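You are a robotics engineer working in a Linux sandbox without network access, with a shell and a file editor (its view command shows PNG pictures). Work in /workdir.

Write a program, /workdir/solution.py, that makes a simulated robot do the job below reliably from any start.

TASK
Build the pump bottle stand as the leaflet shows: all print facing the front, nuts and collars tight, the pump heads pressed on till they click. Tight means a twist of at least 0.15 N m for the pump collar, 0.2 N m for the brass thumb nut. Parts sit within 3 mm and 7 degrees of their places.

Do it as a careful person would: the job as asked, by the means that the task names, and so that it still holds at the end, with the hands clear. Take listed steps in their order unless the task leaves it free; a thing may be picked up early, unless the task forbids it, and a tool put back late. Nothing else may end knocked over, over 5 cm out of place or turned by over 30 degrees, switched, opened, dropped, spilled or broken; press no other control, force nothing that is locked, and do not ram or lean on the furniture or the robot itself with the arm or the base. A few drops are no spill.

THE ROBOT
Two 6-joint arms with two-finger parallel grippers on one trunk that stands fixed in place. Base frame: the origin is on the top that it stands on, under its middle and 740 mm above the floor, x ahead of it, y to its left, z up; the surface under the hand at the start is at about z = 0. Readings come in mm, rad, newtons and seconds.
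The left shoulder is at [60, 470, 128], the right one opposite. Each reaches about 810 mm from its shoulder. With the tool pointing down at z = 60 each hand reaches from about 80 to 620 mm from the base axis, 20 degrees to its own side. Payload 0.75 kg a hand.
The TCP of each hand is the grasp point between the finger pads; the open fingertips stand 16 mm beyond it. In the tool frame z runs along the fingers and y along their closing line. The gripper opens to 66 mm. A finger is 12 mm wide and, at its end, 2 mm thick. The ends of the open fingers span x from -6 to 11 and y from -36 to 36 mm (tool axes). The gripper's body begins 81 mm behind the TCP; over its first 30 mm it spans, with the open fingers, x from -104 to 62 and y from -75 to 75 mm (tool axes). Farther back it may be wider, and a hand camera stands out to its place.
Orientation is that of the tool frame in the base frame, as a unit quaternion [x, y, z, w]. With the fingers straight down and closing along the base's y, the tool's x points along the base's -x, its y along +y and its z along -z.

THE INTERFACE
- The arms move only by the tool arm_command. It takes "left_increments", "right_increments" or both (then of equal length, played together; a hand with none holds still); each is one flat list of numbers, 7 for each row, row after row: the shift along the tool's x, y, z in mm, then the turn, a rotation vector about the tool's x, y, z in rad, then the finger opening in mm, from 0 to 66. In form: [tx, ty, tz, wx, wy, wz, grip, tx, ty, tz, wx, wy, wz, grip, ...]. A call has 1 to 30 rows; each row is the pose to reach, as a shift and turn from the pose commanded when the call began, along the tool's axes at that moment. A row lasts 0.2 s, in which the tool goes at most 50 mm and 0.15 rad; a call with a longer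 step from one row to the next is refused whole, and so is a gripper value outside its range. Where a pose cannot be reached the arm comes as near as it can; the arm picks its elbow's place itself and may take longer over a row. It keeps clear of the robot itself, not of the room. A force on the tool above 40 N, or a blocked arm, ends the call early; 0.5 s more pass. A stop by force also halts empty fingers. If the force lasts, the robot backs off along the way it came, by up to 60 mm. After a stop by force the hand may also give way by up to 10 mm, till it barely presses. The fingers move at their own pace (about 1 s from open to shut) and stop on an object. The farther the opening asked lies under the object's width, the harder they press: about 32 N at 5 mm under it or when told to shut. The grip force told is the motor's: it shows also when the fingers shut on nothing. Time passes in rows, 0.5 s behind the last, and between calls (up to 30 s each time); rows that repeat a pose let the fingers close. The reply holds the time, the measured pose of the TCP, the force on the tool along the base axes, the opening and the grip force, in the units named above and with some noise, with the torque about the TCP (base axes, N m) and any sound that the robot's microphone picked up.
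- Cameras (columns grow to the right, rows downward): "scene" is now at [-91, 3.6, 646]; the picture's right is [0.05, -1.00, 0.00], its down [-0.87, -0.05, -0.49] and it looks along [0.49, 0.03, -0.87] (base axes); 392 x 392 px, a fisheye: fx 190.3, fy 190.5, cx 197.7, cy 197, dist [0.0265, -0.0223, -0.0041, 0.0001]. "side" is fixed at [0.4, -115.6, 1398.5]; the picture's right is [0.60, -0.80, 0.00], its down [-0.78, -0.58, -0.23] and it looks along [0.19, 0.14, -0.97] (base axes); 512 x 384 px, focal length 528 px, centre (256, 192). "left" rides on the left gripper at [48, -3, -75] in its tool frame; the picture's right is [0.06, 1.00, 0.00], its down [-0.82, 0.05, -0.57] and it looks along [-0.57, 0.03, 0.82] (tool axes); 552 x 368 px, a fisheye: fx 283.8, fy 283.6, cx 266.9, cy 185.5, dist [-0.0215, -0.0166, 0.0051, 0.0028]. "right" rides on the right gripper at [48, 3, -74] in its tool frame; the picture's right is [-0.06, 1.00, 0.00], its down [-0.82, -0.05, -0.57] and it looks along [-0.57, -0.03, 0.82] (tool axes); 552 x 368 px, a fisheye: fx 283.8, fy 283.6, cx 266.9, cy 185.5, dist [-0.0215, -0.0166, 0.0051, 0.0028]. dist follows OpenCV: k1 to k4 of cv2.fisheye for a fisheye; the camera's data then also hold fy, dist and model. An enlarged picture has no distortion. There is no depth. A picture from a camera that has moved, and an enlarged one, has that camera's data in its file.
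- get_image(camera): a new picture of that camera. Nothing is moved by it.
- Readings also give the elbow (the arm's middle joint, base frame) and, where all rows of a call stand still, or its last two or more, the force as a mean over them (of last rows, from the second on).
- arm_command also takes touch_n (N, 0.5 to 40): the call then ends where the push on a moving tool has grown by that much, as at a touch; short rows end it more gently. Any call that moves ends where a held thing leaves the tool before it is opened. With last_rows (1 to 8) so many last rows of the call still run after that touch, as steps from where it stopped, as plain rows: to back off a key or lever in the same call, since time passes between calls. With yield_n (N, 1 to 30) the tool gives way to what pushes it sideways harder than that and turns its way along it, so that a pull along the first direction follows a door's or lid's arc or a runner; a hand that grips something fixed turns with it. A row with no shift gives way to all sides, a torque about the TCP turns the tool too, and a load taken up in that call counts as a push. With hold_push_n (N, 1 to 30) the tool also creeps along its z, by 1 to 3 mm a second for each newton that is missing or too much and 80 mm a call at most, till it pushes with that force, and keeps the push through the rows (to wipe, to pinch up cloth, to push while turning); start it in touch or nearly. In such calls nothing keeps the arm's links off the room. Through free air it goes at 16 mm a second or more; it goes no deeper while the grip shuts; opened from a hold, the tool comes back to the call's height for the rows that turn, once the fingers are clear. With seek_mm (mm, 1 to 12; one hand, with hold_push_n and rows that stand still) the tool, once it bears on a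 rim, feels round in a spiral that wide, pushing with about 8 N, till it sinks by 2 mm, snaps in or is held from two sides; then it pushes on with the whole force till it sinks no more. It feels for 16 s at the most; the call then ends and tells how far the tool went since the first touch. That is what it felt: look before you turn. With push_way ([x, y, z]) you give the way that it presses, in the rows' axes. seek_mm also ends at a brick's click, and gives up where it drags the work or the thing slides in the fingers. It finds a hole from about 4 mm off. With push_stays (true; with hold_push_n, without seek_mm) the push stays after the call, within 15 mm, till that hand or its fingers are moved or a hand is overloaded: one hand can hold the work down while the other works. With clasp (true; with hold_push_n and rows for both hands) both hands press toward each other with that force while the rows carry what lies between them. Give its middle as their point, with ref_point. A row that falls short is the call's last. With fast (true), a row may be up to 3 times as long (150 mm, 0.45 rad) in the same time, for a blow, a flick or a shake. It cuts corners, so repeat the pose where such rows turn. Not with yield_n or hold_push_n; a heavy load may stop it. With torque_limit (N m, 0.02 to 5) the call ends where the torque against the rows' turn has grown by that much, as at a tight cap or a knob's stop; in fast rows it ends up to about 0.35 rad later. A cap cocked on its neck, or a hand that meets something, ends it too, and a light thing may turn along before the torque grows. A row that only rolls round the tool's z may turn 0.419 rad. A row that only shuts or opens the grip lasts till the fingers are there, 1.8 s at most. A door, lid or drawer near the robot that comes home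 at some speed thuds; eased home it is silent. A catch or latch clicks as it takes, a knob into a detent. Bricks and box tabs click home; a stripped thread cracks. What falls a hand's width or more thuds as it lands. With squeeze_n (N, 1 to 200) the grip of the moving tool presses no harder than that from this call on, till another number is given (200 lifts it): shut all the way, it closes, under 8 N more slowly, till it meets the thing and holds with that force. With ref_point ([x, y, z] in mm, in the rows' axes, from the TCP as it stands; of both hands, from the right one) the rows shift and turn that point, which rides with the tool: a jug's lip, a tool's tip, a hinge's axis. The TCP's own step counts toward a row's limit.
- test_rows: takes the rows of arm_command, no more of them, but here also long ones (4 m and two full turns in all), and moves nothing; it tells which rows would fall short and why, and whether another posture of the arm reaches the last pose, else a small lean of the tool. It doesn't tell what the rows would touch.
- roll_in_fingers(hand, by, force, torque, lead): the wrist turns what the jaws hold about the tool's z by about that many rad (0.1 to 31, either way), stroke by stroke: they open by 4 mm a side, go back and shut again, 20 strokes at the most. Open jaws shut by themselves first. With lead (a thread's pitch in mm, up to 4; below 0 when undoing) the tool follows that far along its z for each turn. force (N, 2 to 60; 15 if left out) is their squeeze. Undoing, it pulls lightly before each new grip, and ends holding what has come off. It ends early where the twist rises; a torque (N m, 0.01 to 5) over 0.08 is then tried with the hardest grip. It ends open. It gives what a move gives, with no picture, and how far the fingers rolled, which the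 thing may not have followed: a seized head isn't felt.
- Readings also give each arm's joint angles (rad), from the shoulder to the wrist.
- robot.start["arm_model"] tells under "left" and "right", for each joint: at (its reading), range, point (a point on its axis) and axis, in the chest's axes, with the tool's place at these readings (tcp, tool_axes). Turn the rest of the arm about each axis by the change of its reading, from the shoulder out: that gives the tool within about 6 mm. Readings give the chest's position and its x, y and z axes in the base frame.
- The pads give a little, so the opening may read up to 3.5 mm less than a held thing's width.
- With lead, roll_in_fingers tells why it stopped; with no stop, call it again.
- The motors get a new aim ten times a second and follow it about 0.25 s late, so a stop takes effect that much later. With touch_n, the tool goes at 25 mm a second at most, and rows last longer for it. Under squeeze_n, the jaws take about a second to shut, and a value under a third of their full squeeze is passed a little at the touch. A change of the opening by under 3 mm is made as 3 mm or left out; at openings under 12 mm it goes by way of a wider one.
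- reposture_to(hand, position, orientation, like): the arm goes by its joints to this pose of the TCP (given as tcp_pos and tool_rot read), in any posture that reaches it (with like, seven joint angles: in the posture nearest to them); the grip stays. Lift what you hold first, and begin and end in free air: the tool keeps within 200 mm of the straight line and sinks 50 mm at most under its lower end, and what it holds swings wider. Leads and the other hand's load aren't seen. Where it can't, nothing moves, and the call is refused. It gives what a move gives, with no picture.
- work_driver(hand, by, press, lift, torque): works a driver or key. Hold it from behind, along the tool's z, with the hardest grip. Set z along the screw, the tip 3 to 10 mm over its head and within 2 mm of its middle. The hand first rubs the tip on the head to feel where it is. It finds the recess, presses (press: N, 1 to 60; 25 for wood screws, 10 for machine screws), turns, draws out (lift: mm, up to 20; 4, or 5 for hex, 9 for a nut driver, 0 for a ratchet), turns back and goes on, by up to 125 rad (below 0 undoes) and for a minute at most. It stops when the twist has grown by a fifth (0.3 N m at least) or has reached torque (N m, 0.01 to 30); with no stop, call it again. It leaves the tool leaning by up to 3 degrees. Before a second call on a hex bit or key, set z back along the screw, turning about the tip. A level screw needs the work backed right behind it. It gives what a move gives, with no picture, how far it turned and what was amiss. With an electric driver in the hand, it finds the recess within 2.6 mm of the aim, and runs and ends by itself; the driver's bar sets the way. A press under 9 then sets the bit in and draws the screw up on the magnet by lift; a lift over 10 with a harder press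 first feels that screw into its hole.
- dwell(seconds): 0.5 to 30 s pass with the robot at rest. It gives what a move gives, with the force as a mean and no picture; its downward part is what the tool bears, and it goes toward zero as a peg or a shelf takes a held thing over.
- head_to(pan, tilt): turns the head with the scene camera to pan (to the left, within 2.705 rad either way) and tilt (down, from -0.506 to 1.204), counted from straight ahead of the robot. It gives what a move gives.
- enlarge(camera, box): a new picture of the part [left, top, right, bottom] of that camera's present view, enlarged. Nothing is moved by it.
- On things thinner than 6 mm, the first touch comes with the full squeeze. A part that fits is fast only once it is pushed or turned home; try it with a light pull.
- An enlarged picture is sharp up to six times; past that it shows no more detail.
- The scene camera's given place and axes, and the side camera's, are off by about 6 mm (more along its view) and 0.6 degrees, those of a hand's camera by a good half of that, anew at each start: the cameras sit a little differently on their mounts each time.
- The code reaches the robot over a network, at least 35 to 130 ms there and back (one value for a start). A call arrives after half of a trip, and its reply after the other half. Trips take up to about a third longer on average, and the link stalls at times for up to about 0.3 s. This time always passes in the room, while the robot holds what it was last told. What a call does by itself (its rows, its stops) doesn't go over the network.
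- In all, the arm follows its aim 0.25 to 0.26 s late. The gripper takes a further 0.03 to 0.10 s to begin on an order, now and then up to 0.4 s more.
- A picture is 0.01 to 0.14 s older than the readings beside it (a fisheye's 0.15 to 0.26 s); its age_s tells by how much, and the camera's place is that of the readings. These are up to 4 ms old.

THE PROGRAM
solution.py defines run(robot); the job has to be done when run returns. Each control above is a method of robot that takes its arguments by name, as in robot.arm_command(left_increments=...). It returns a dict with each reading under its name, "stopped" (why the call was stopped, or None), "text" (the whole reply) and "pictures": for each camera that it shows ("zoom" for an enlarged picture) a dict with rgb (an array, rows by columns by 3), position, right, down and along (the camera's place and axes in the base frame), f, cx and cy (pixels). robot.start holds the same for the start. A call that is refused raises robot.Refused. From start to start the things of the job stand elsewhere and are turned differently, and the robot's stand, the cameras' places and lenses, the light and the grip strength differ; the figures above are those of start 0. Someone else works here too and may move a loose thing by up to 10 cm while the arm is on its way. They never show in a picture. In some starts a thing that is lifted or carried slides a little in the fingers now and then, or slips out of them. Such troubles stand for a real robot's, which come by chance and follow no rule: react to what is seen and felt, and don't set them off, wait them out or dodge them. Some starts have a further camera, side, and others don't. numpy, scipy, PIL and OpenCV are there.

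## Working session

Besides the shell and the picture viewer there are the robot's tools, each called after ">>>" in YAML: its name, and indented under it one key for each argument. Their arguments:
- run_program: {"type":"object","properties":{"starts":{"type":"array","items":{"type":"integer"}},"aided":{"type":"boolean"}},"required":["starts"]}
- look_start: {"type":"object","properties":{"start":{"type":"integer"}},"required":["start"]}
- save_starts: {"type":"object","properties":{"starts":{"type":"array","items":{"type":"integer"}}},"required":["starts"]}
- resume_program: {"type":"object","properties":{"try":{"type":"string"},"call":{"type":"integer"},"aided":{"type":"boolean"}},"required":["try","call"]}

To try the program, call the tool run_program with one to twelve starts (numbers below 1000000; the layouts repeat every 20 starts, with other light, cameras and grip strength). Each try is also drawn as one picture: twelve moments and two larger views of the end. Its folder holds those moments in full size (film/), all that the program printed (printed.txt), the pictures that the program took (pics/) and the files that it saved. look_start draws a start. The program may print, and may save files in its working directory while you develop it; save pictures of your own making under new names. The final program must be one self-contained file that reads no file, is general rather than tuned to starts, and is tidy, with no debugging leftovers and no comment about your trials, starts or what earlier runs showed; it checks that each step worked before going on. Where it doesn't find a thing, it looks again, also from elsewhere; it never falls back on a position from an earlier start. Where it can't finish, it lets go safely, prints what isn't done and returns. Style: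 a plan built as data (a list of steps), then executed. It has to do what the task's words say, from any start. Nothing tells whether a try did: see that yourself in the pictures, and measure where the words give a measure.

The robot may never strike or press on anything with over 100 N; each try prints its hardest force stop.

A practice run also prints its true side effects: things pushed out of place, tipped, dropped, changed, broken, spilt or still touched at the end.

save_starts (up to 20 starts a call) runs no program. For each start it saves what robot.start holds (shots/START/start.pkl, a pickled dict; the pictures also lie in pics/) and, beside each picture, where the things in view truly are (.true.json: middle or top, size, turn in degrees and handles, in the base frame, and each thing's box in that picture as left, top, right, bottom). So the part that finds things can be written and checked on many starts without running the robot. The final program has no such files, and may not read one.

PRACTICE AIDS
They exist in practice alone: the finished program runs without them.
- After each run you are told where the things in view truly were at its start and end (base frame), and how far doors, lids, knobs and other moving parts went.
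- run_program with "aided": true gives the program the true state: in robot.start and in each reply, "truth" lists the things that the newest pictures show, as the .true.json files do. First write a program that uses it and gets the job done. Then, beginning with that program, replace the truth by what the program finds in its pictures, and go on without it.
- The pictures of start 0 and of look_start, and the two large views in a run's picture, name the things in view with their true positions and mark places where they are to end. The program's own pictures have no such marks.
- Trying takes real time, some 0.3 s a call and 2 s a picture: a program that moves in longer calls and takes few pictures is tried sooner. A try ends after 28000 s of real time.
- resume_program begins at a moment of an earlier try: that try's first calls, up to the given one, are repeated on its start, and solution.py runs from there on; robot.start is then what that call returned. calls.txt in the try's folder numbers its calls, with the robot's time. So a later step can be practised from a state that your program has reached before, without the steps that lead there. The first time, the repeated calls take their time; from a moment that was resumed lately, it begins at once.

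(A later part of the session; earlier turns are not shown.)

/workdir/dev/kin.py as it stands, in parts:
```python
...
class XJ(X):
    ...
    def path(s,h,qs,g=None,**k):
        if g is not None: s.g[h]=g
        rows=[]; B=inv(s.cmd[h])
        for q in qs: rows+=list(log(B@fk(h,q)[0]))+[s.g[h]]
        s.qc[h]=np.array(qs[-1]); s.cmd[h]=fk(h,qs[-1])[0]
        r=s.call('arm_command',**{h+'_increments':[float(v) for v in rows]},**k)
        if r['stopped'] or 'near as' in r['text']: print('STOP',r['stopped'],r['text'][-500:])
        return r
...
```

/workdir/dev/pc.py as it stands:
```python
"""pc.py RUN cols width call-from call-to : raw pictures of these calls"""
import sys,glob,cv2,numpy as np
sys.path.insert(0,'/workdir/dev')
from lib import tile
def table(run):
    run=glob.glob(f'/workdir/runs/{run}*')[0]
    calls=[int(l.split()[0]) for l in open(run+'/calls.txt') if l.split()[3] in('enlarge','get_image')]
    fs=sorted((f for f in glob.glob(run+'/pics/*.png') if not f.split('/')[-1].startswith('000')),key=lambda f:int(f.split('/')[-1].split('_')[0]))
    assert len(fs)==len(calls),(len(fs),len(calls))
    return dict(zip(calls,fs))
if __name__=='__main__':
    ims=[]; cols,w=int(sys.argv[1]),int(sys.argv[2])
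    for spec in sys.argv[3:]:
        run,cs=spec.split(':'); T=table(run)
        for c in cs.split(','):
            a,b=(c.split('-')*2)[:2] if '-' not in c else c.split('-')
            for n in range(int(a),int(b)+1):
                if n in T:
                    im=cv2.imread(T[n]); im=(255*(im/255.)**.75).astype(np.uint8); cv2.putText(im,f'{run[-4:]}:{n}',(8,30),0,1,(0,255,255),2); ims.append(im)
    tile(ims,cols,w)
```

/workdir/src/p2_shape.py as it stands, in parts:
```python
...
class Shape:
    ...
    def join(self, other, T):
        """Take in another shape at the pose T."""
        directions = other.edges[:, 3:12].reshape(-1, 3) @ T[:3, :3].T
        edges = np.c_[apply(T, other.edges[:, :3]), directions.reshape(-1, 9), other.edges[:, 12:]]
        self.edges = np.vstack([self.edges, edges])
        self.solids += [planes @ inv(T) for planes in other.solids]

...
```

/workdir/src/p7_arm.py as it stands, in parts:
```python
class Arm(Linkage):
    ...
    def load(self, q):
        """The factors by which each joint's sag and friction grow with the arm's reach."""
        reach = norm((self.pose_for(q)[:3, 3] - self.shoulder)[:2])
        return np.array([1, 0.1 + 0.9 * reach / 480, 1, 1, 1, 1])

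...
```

View /workdir/pics/final_heads.png

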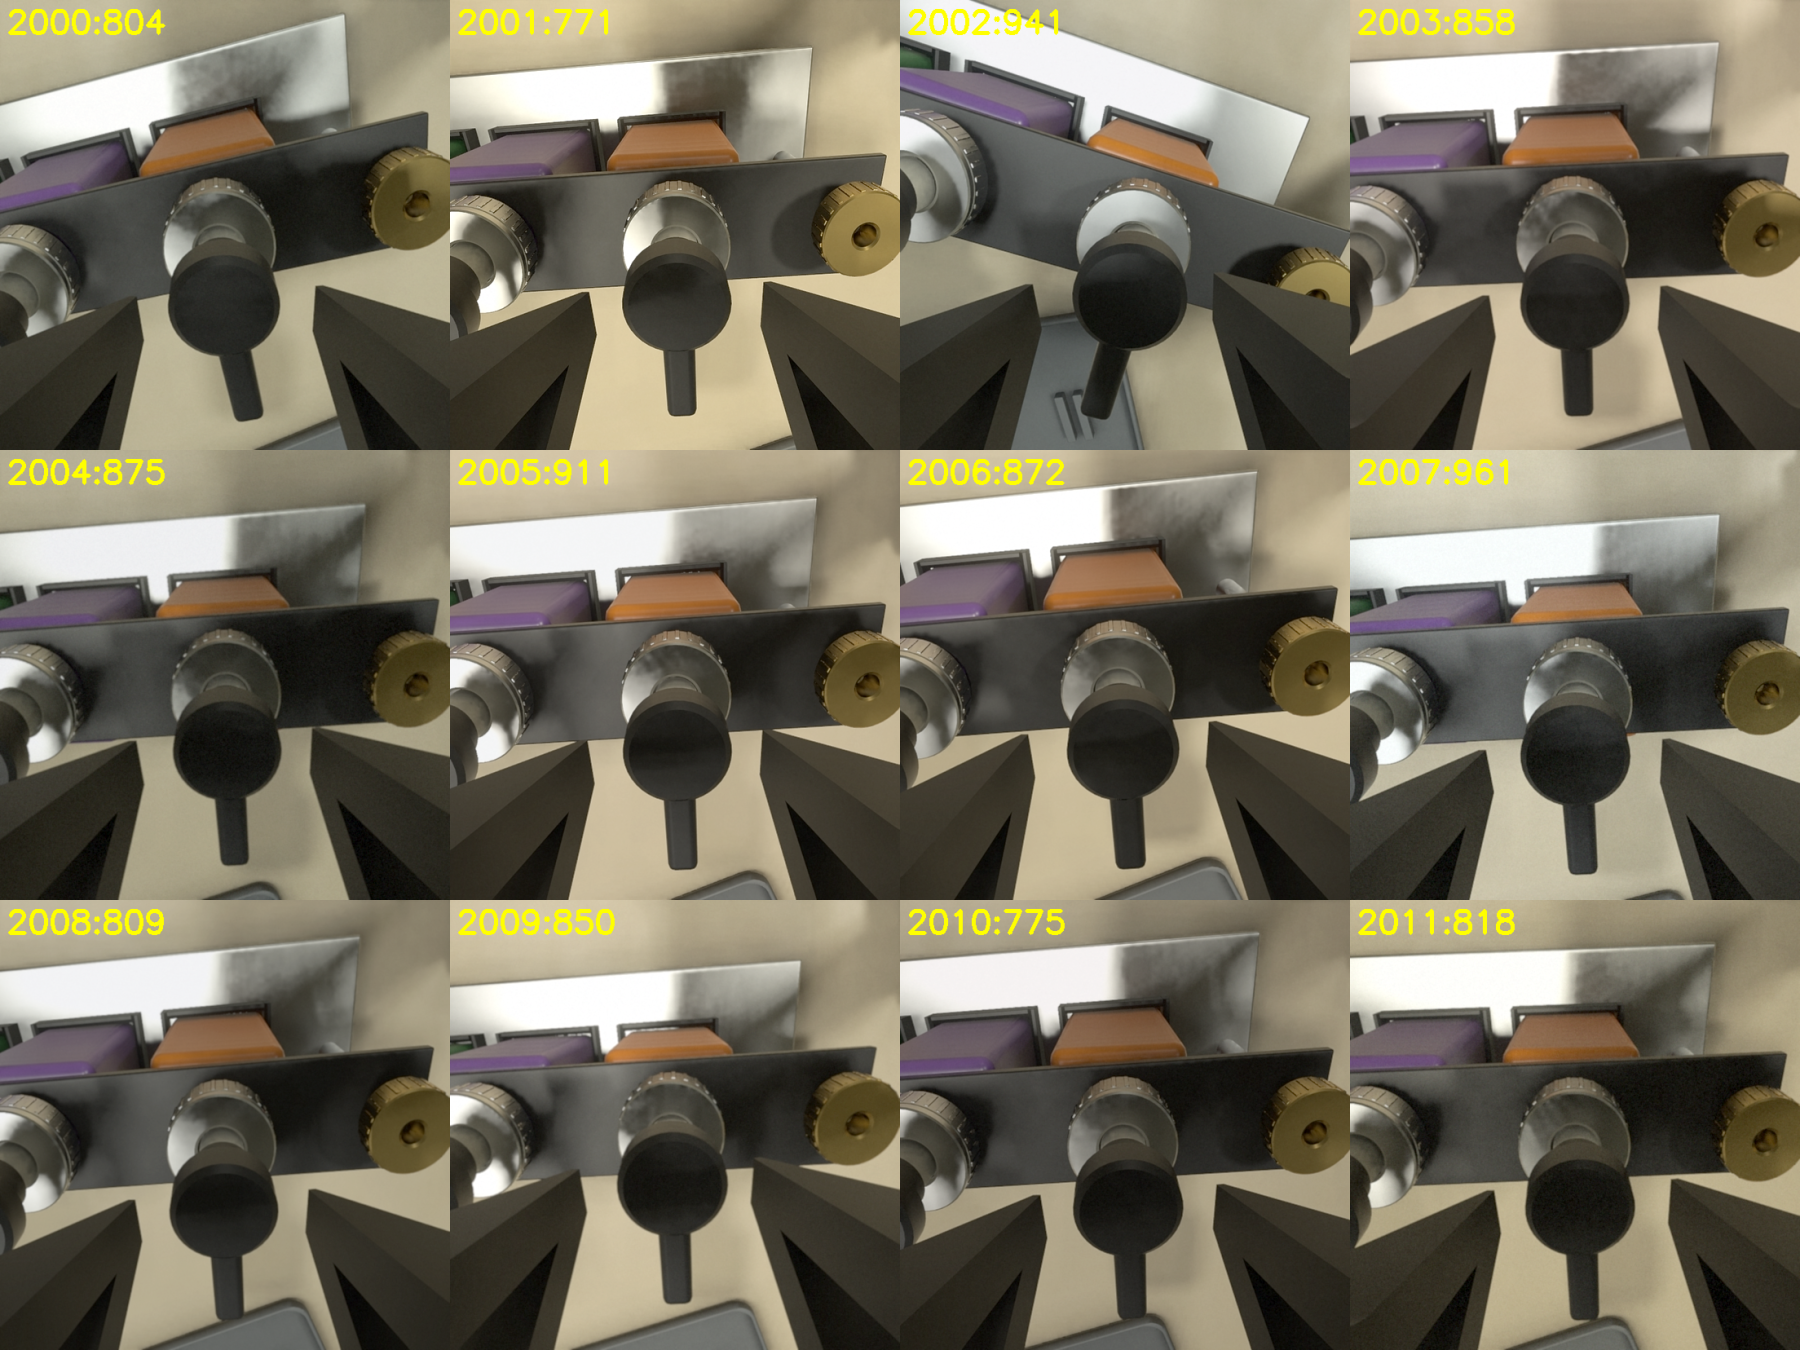

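View /workdir/pics/final_nuts.png

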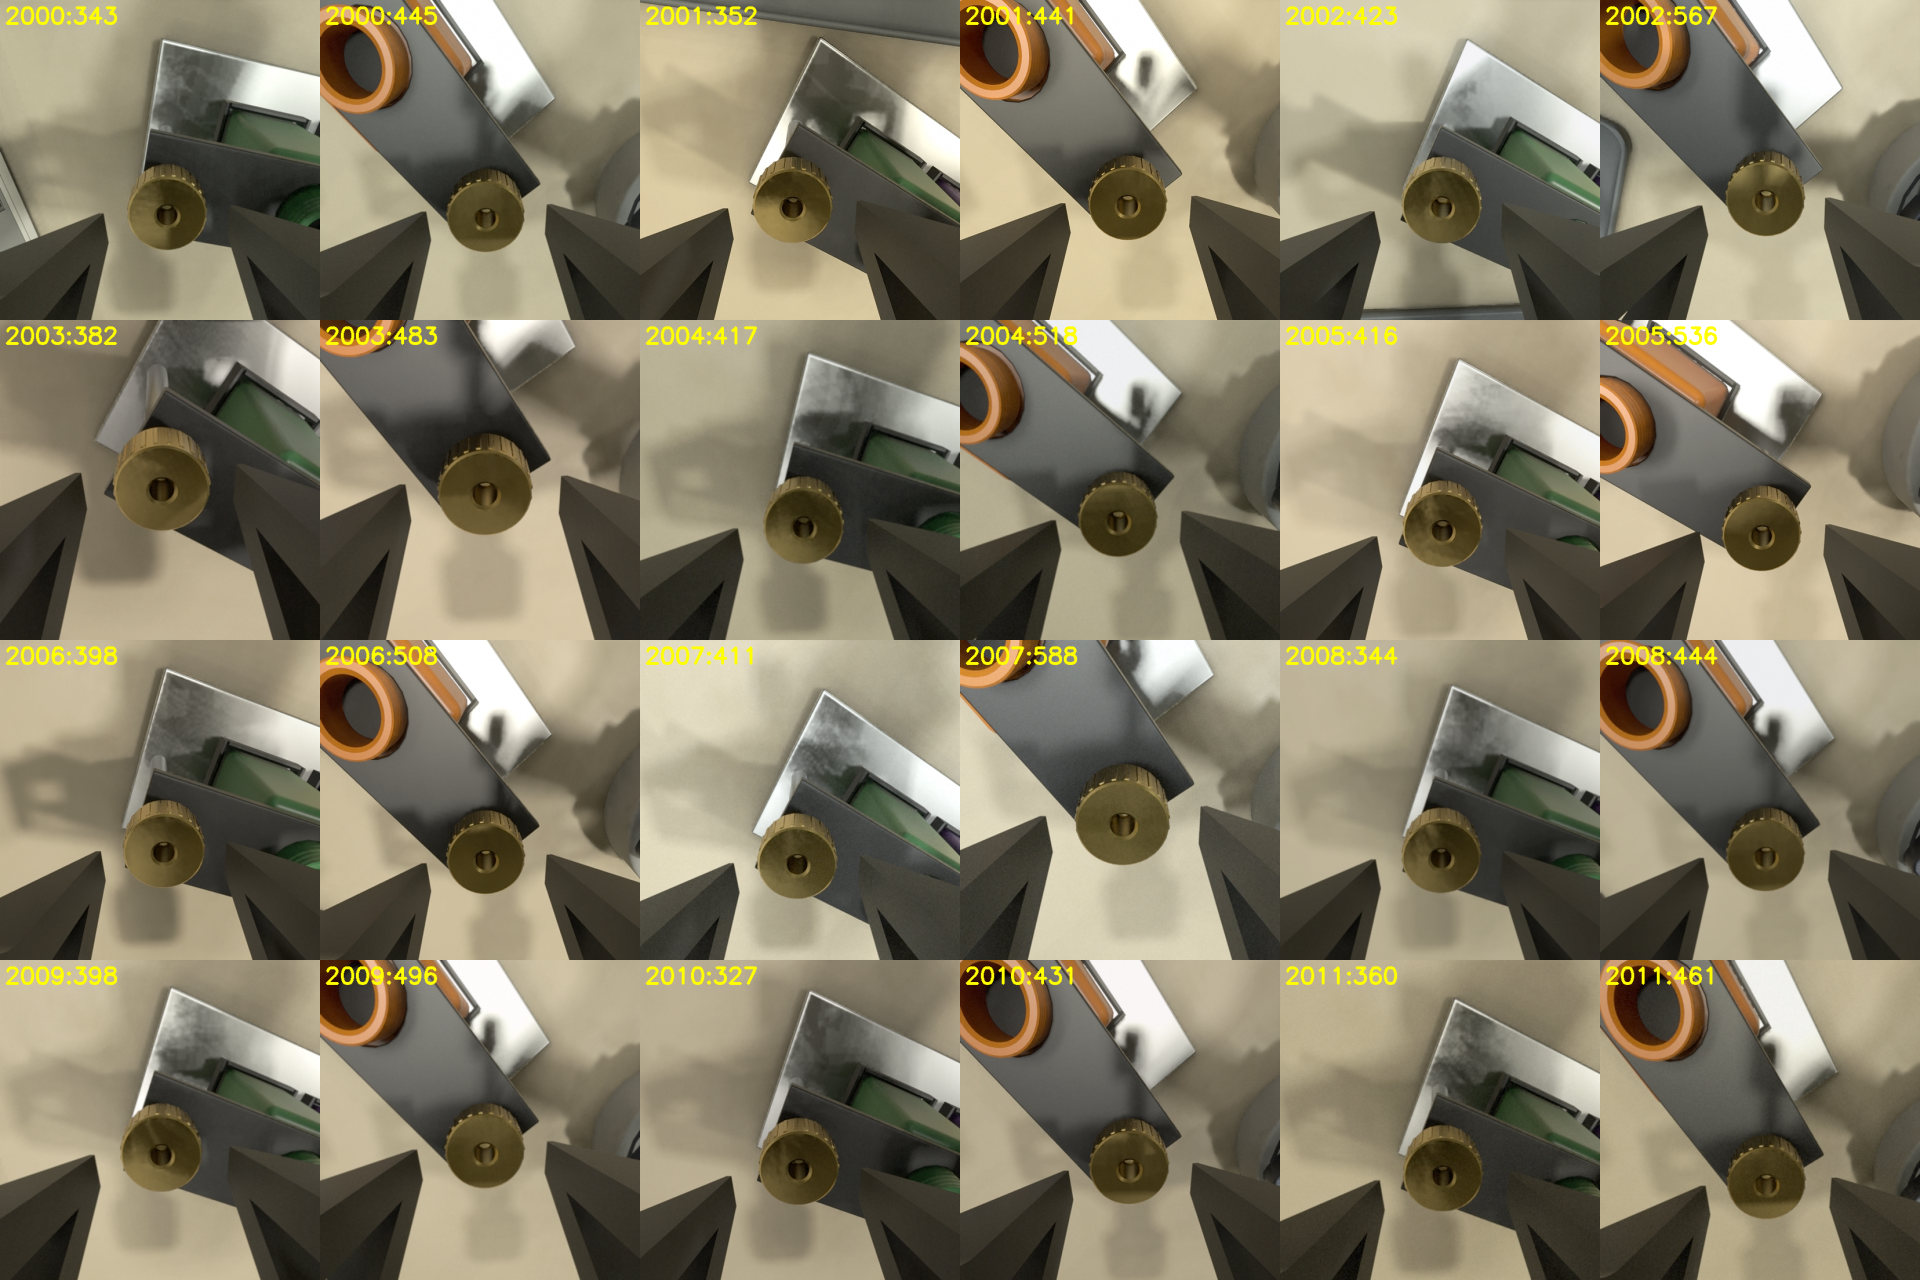

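```bash
cd /workdir; python3 - <<'E'
import sys,json,numpy as np
sys.path.insert(0,'dev')
from pc import table
def show(s,a,b):
    T=table(f'063_start{s}'); L=[l.split() for l in open(f'runs/063_start{s}/calls.txt')]
    out=[]; last=0
    for l in L:
        n=int(l[0]); t=float(l[1])
        if a<=n<=b:
            if n in T:
                j=json.load(open(T[n][:-3]+'json')); out.append(f'\n [{n} {T[n].split("_")[-1][:-4]} {np.round(j["position"]).astype(int)}]')
            else: out.append(f'{l[3][0]}{t-last:.1f}')
        last=t
    print(s,' '.join(out))
show(2005,800,915)
show(2009,740,855)
E
```

```text
2005 a3.2 a6.0 a1.0 a1.2 a1.4 r0.8 a2.6 
 [807 zoom [194 -21 240]] a5.3 a0.8 a1.3 a1.0 a1.0 a1.0 a1.0 a1.0 a1.0 a1.2 a1.6 
 [819 zoom [185 -21 235]] t2.5 a1.4 a5.4 
 [823 zoom [ 431 -196  164]] a2.5 
 [825 zoom [ 414 -197  133]] a1.1 a1.4 a1.2 a1.6 
 [830 zoom [ 413 -195  136]] a6.2 a5.9 
 [833 zoom [274 -42 278]] 
 [834 zoom [274 -42 278]] a5.1 
 [836 zoom [270 -59 271]] 
 [837 zoom [270 -60 271]] a1.7 a0.8 a0.8 a0.8 a0.8 a6.4 a1.2 a1.2 a1.2 a1.2 a1.1 a1.0 a1.2 a1.6 
 [852 zoom [267 -64 273]] t5.2 a1.0 a6.6 
 [856 zoom [ 432 -267  166]] a2.4 
 [858 zoom [ 414 -266  134]] a1.4 a1.4 a1.2 a1.8 
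 [863 zoom [ 412 -266  138]] a6.6 a6.2 
 [866 zoom [216 -23 280]] 
 [867 zoom [216 -22 280]] a6.0 
 [869 zoom [210 -38 270]] 
 [870 zoom [210 -38 271]] a1.9 a6.4 a1.3 a1.2 a1.2 a1.0 a1.0 a1.2 a1.8 
 [880 zoom [207 -40 275]] t5.4 a1.0 a6.6 a1.2 
 [885 zoom [ 432 -337  164]] a2.5 
 [887 zoom [ 412 -337  133]] a1.9 a0.8 a1.4 a1.8 
 [892 zoom [ 413 -336  137]] a6.4 a6.6 a1.0 
 [896 zoom [159   1 279]] 
 [897 zoom [159   1 279]] a5.6 
 [899 zoom [154 -15 272]] 
 [900 zoom [153 -15 272]] a1.8 a6.4 a1.2 a1.2 a1.2 a1.2 a1.0 a1.1 a1.3 a1.6 
 [911 zoom [151 -21 272]] a6.1 a1.0 a1.0 a6.2
2009 
 [740 zoom [217  51 219]] a2.8 a0.7 a1.6 a6.6 a1.0 a1.1 a1.4 r0.8 a2.5 
 [750 zoom [209 -27 236]] a5.7 a1.2 a1.0 a0.9 a1.0 a0.9 a1.0 a1.0 a1.1 a1.6 
 [761 zoom [199 -27 231]] t2.4 a1.4 a5.4 
 [765 zoom [ 431 -201  164]] a2.4 
 [767 zoom [ 413 -199  132]] a2.0 a1.1 a1.8 
 [771 zoom [ 412 -199  137]] a7.2 a5.7 
 [774 zoom [290 -49 279]] 
 [775 zoom [290 -48 279]] a5.2 
 [777 zoom [288 -65 269]] 
 [778 zoom [287 -65 270]] a1.6 a0.7 a0.8 a0.8 a0.7 a6.4 a1.2 a1.1 a1.2 a1.0 a1.0 a1.2 a1.5 
 [792 zoom [285 -69 269]] t5.0 a0.9 a6.6 
 [796 zoom [ 431 -269  164]] a2.4 
 [798 zoom [ 413 -269  133]] a2.0 a1.2 a1.5 
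 [802 zoom [ 413 -269  137]] a7.4 a6.2 
 [805 zoom [234 -26 280]] 
 [806 zoom [233 -25 280]] a5.8 
 [808 zoom [227 -44 270]] 
 [809 zoom [227 -44 271]] a1.8 a6.4 a1.1 a1.2 a1.2 a1.1 a1.0 a1.0 a1.1 a1.6 
 [820 zoom [226 -48 270]] t5.6 a0.9 a6.6 a0.9 
 [825 zoom [ 431 -339  165]] a2.4 
 [827 zoom [ 412 -339  135]] a2.0 a1.3 a1.8 
 [831 zoom [ 412 -339  139]] a7.5 a6.6 
 [834 zoom [176  -7 277]] 
 [835 zoom [176  -7 277]] a5.4 
 [837 zoom [170 -20 270]] 
 [838 zoom [170 -20 271]] a7.4 a1.2 a1.1 a1.3 a1.2 a1.2 a1.1 a1.0 a1.0 a1.1 a1.6 
 [850 zoom [169 -23 267]] a6.5 a0.9 a1.2 r0.8 a6.0
```

```bash
cd /workdir; cat > dev/cl.py <<'E'
import sys,json,numpy as np
sys.path.insert(0,'/workdir/dev')
from pc import table
def show(s,a,b):
    T=table(f'063_start{s}'); L=[l.split() for l in open(f'runs/063_start{s}/calls.txt')]
    out=[]; last=0
    for l in L:
        n=int(l[0]); t=float(l[1])
        if a<=n<=b:
            if n in T:
                j=json.load(open(T[n][:-3]+'json')); out.append(f'[{n} {" ".join(str(int(v)) for v in j["position"])}]')
            else: out.append(l[3][0].upper() if l[3][0] in 'rh' else '.')
        last=t
    print(s,''.join(out))
def marks(s):
    L=[l.split() for l in open(f'runs/063_start{s}/calls.txt')]
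    print(s,'head',[int(l[0]) for l in L if l[3]=='head_to'],'repost',[int(l[0]) for l in L if l[3].startswith('repost')])
if __name__=='__main__':
    for a in sys.argv[1:]:
        if ':' in a: s,r=a.split(':'); show(s,*map(int,r.split('-')))
        else: marks(a)
E
python3 dev/cl.py 2000 2002 2004 2005 2007 2009 2002:36-140
```

```text
2000 head [1] repost [3, 4, 326, 433, 592, 652, 706]
2002 head [1] repost [3, 4, 88, 411, 518, 554, 706, 763, 823]
2004 head [1] repost [3, 4, 404, 504, 652, 703, 772]
2005 head [1] repost [3, 4, 81, 403, 517, 679, 734, 805]
2007 head [1] repost [3, 4, 277, 402, 431, 586, 735, 796, 858]
2009 head [1] repost [3, 4, 383, 486, 629, 683, 748, 854]
2002 [36 -87 0 649].[38 282 -253 243].......[46 187 -210 253]..[49 321 83 240]........[58 399 58 242]..[61 179 -175 242]............[74 117 -8 252].[76 334 8 230]..........[87 338 -4 244]R.[90 352 27 239].......[98 327 -9 248]..[101 87 -1 241]......[108 95 45 252]..[111 148 136 142].[113 168 141 115].........[123 166 139 113]..[126 337 86 124][127 337 87 124].[129 337 85 109][130 337 85 109]..........
```

```bash
cd /workdir; python3 dev/cl.py 2000:446-520 2004:200-300 2005:60-110 2007:262-345 2007:405-520
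```

```text
2000 ...[449 320 -292 255].[451 336 -282 226].......[459 336 -283 305]..[462 276 -78 335][463 276 -77 336].[465 275 -80 322][466 275 -81 322]................[483 277 -75 256]...[487 -87 0 649].[489 271 -92 270]..[492 322 -361 253].[494 337 -352 228]....[499 337 -352 306]..[502 218 -58 338][503 218 -58 338].[505 216 -62 327][506 216 -63 327].............[520 217 -60 251]
2004 .......[207 380 320 225]...[211 314 39 232][212 314 38 232].[214 315 41 219][215 316 41 220].......[223 314 45 225]....[228 463 206 255].[230 452 221 222]...[234 452 222 221]...[238 256 58 234][239 256 58 231].[241 257 30 258][242 257 29 257].[244 257 56 217][245 258 57 220].......[253 257 57 230]....[258 -87 0 649].[260 262 75 243].[262 263 50 268]..[265 363 406 258].[267 378 403 226]...[271 379 404 224]..[274 198 80 239][275 198 80 237].[277 199 79 226][278 200 79 223]............[291 198 81 231]...[295 324 394 151].[297 320 375 118]...
2005 .[61 223 -123 240].......[69 134 -63 247]..[72 299 112 238]........R..[84 -87 0 649]..[87 118 -39 235]......[94 132 65 248]..[97 371 28 235].........[107 331 11 245]..[110 114 96 241]
2007 [262 200 77 230]...[266 304 398 150].[268 302 380 118]...[272 303 379 138]....R..[280 -87 0 649][281 -87 0 649][282 -87 0 649][283 -87 0 649]..[286 308 398 149].[288 306 380 116]...[292 307 378 135]..[295 220 61 240][296 220 61 239].[298 204 18 225][299 204 18 225].....[305 203 17 220].[307 218 61 238][308 218 61 238].[310 204 20 224][311 204 20 224].....[317 204 20 209]....[322 203 20 217]....[327 179 -347 156].[329 197 -340 122]....[334 197 -342 120]..[337 342 -51 236][338 342 -51 236].[340 333 -76 223][341 333 -76 224]....
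2007 ......[411 356 -90 233]...[415 212 -282 155].[417 221 -265 123].......[425 219 -267 120].....R.[433 -87 0 649][434 -87 0 649][435 -87 0 649][436 -87 0 649].[438 204 -301 163]...[442 -87 0 649]....[447 250 -232 152].[449 248 -230 133]...[453 245 -226 128]....[458 305 -623 52]..........[469 289 -520 162]...[473 -87 0 649]....[478 364 -530 149].[480 362 -535 129]...[484 360 -542 125]...[488 332 -545 53]..........[499 286 -452 160]...[503 299 -452 150].[505 316 -452 118]....[510 316 -454 116]..[513 125 31 232][514 125 31 232].[516 112 6 221][517 112 5 221]...
```

```bash
cd /workdir; python3 dev/pc.py 6 320 063_start2000:466,483,489 063_start2004:245,253,262 063_start2007:268,272,281,286,292,322 063_start2007:417,425,438,449,458,469,478,488,499,505,510,517
```

```text
(no output)
```

View /workdir/pics/t.png

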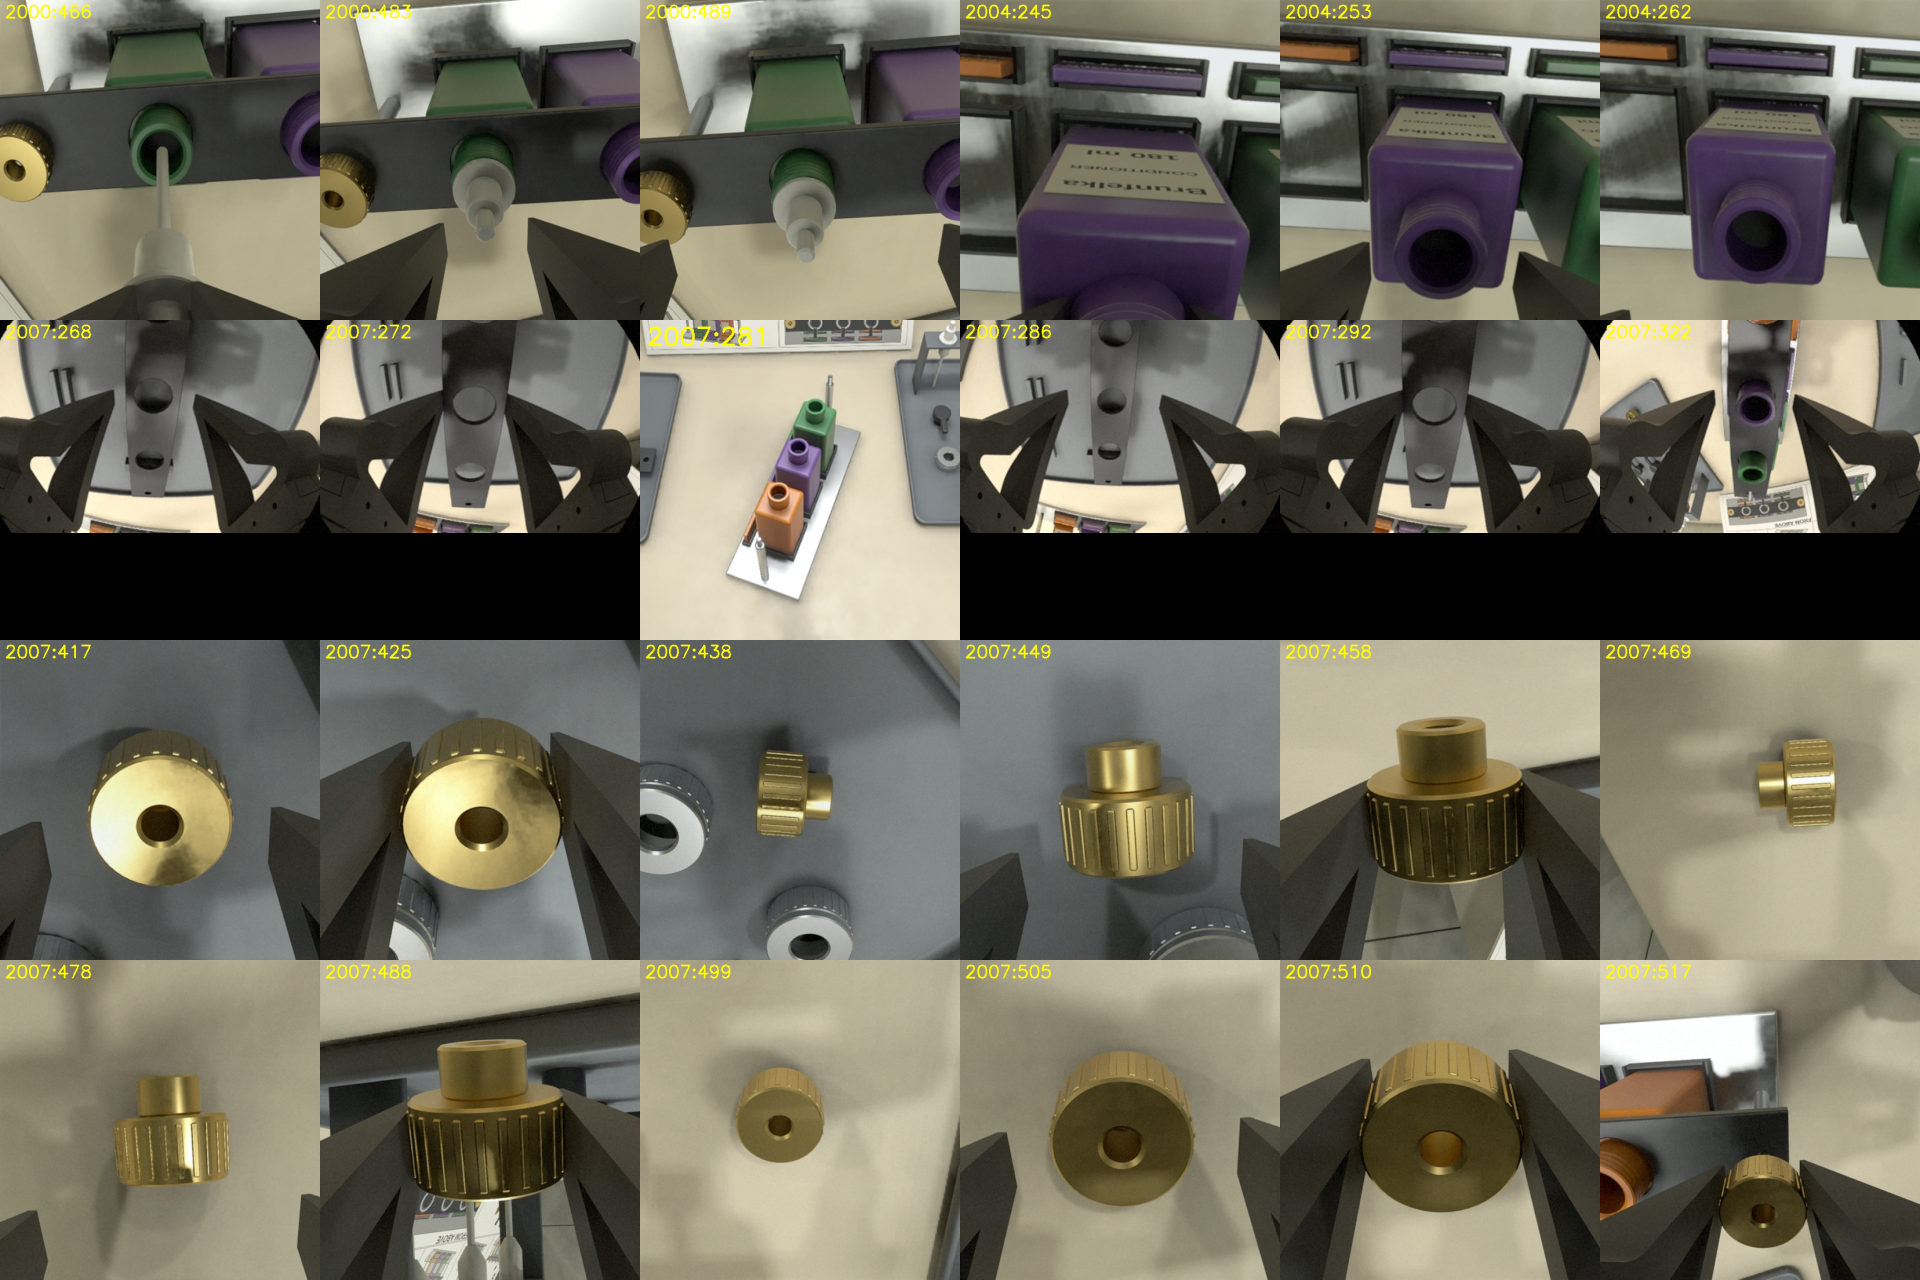

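```bash
cd /workdir; python3 dev/cl.py 2003:750-862 2004:770-879 2010:670-779 2011:710-822 2002:76-90 | fold -w 400
```

```text
2003 ...R.[755 200 -23 241].............[769 198 -23 232]...[773 375 -353 166].[775 361 -340 135]...[779 358 -339 138]..[782 284 -45 279][783 284 -45 279].[785 281 -61 270][786 281 -61 270]...........[798 278 -67 271]...[802 378 -269 166].[804 360 -269 135]....[809 358 -268 139]..[812 227 -23 280][813 227 -23 280].[815 220 -40 272][816 220 -40 272]............[829 219 -43 275]...[833 376 -208 167]
.[835 357 -198 134]...[839 355 -197 137]..[842 170 -1 277][843 170 -1 278].[845 163 -18 270][846 163 -19 270]...........[858 160 -22 272]....
2004 ..R.[774 201 -28 243]..............[789 191 -30 238]...[793 434 -208 163].[795 419 -208 131]....[800 417 -208 134]..[803 285 -49 278][804 285 -49 278].[806 283 -64 272][807 283 -65 272]........[816 279 -72 274]....[821 433 -348 164].[823 417 -348 131]...[827 417 -346 135]..[830 229 -27 283][831 229 -27 283].[833 224 -45 276][834 223 -45 277]..........[845 221 -49 277]....[850 433 -277 162].[8
52 416 -277 130]....[857 416 -278 133]..[860 175 -6 280][861 175 -5 281].[863 168 -24 276][864 168 -24 276]..........[875 165 -29 279]....
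2010 ...R.[675 203 -18 243]..........[686 194 -18 238]...[690 439 -203 159].[692 421 -203 127]...[696 421 -203 133]..[699 285 -42 281][700 285 -41 281].[702 283 -58 272][703 283 -58 272].........[713 280 -62 271]....[718 429 -342 167].[720 414 -344 131]...[724 413 -343 136]..[727 228 -19 281][728 228 -19 281].[730 224 -33 275][731 223 -33 275]..........[742 221 -40 273]....[747 431 -272 167].[749 
413 -274 133]...[753 413 -274 136]..[756 171 -1 281][757 170 -1 281].[759 166 -14 274][760 165 -14 274]..............[775 163 -23 274]....
2011 [710 211 60 217].....R.[718 203 -19 242]...........[730 196 -18 236]...[734 432 -342 164].[736 414 -344 134]...[740 415 -342 138]..[743 281 -42 279][744 281 -42 279].[746 278 -56 271][747 278 -56 272]..........[758 274 -65 271]...[762 433 -201 165].[764 414 -204 131]...[768 414 -203 136]..[771 227 -19 281][772 227 -19 281].[774 220 -35 274][775 220 -36 274].............[789 219 -41 273]...[79
3 428 -286 167].[795 412 -274 134]....[800 413 -276 138]..[803 169 -1 278][804 169 -1 278].[806 162 -13 273][807 162 -14 274]..........[818 160 -20 273]....
2002 [76 334 8 230]..........[87 338 -4 244]R.[90 352 27 239]
```

```bash
cd /workdir; python3 dev/pc.py 3 480 063_start2003:798 063_start2004:845 063_start2010:742 063_start2011:758 063_start2005:852,880; cmp solution.py runs/063_start2011/solution.py && echo "solution.py is the tested file"; grep -n -i 'trial\|debug\|start[0-9]\|/workdir\|truth' solution.py; head -30 solution.py
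```

```text
solution.py is the tested file
"""Builds the pump bottle stand with two arms.

Things are found by matching the edges of their known shapes against camera pictures.
One Kalman filter holds their poses together with the errors of the arms, so each picture
also calibrates the hand that took it. The job is the list PLAN at the end of this file.
Lengths are in mm, angles in rad, poses are 4 x 4 matrices.
"""
import itertools
import math
from collections import namedtuple

import cv2
import numpy as np
from scipy.linalg import block_diag
from scipy.spatial import ConvexHull
from scipy.spatial.transform import Rotation

X, Y, Z = np.eye(3)
DEG = math.pi / 180


class Trouble(Exception):
    """A step, or one attempt at it, did not work."""


# ---------------------------------------------------------------- geometry

def norm(v):
    return np.linalg.norm(v, axis=-1)
```

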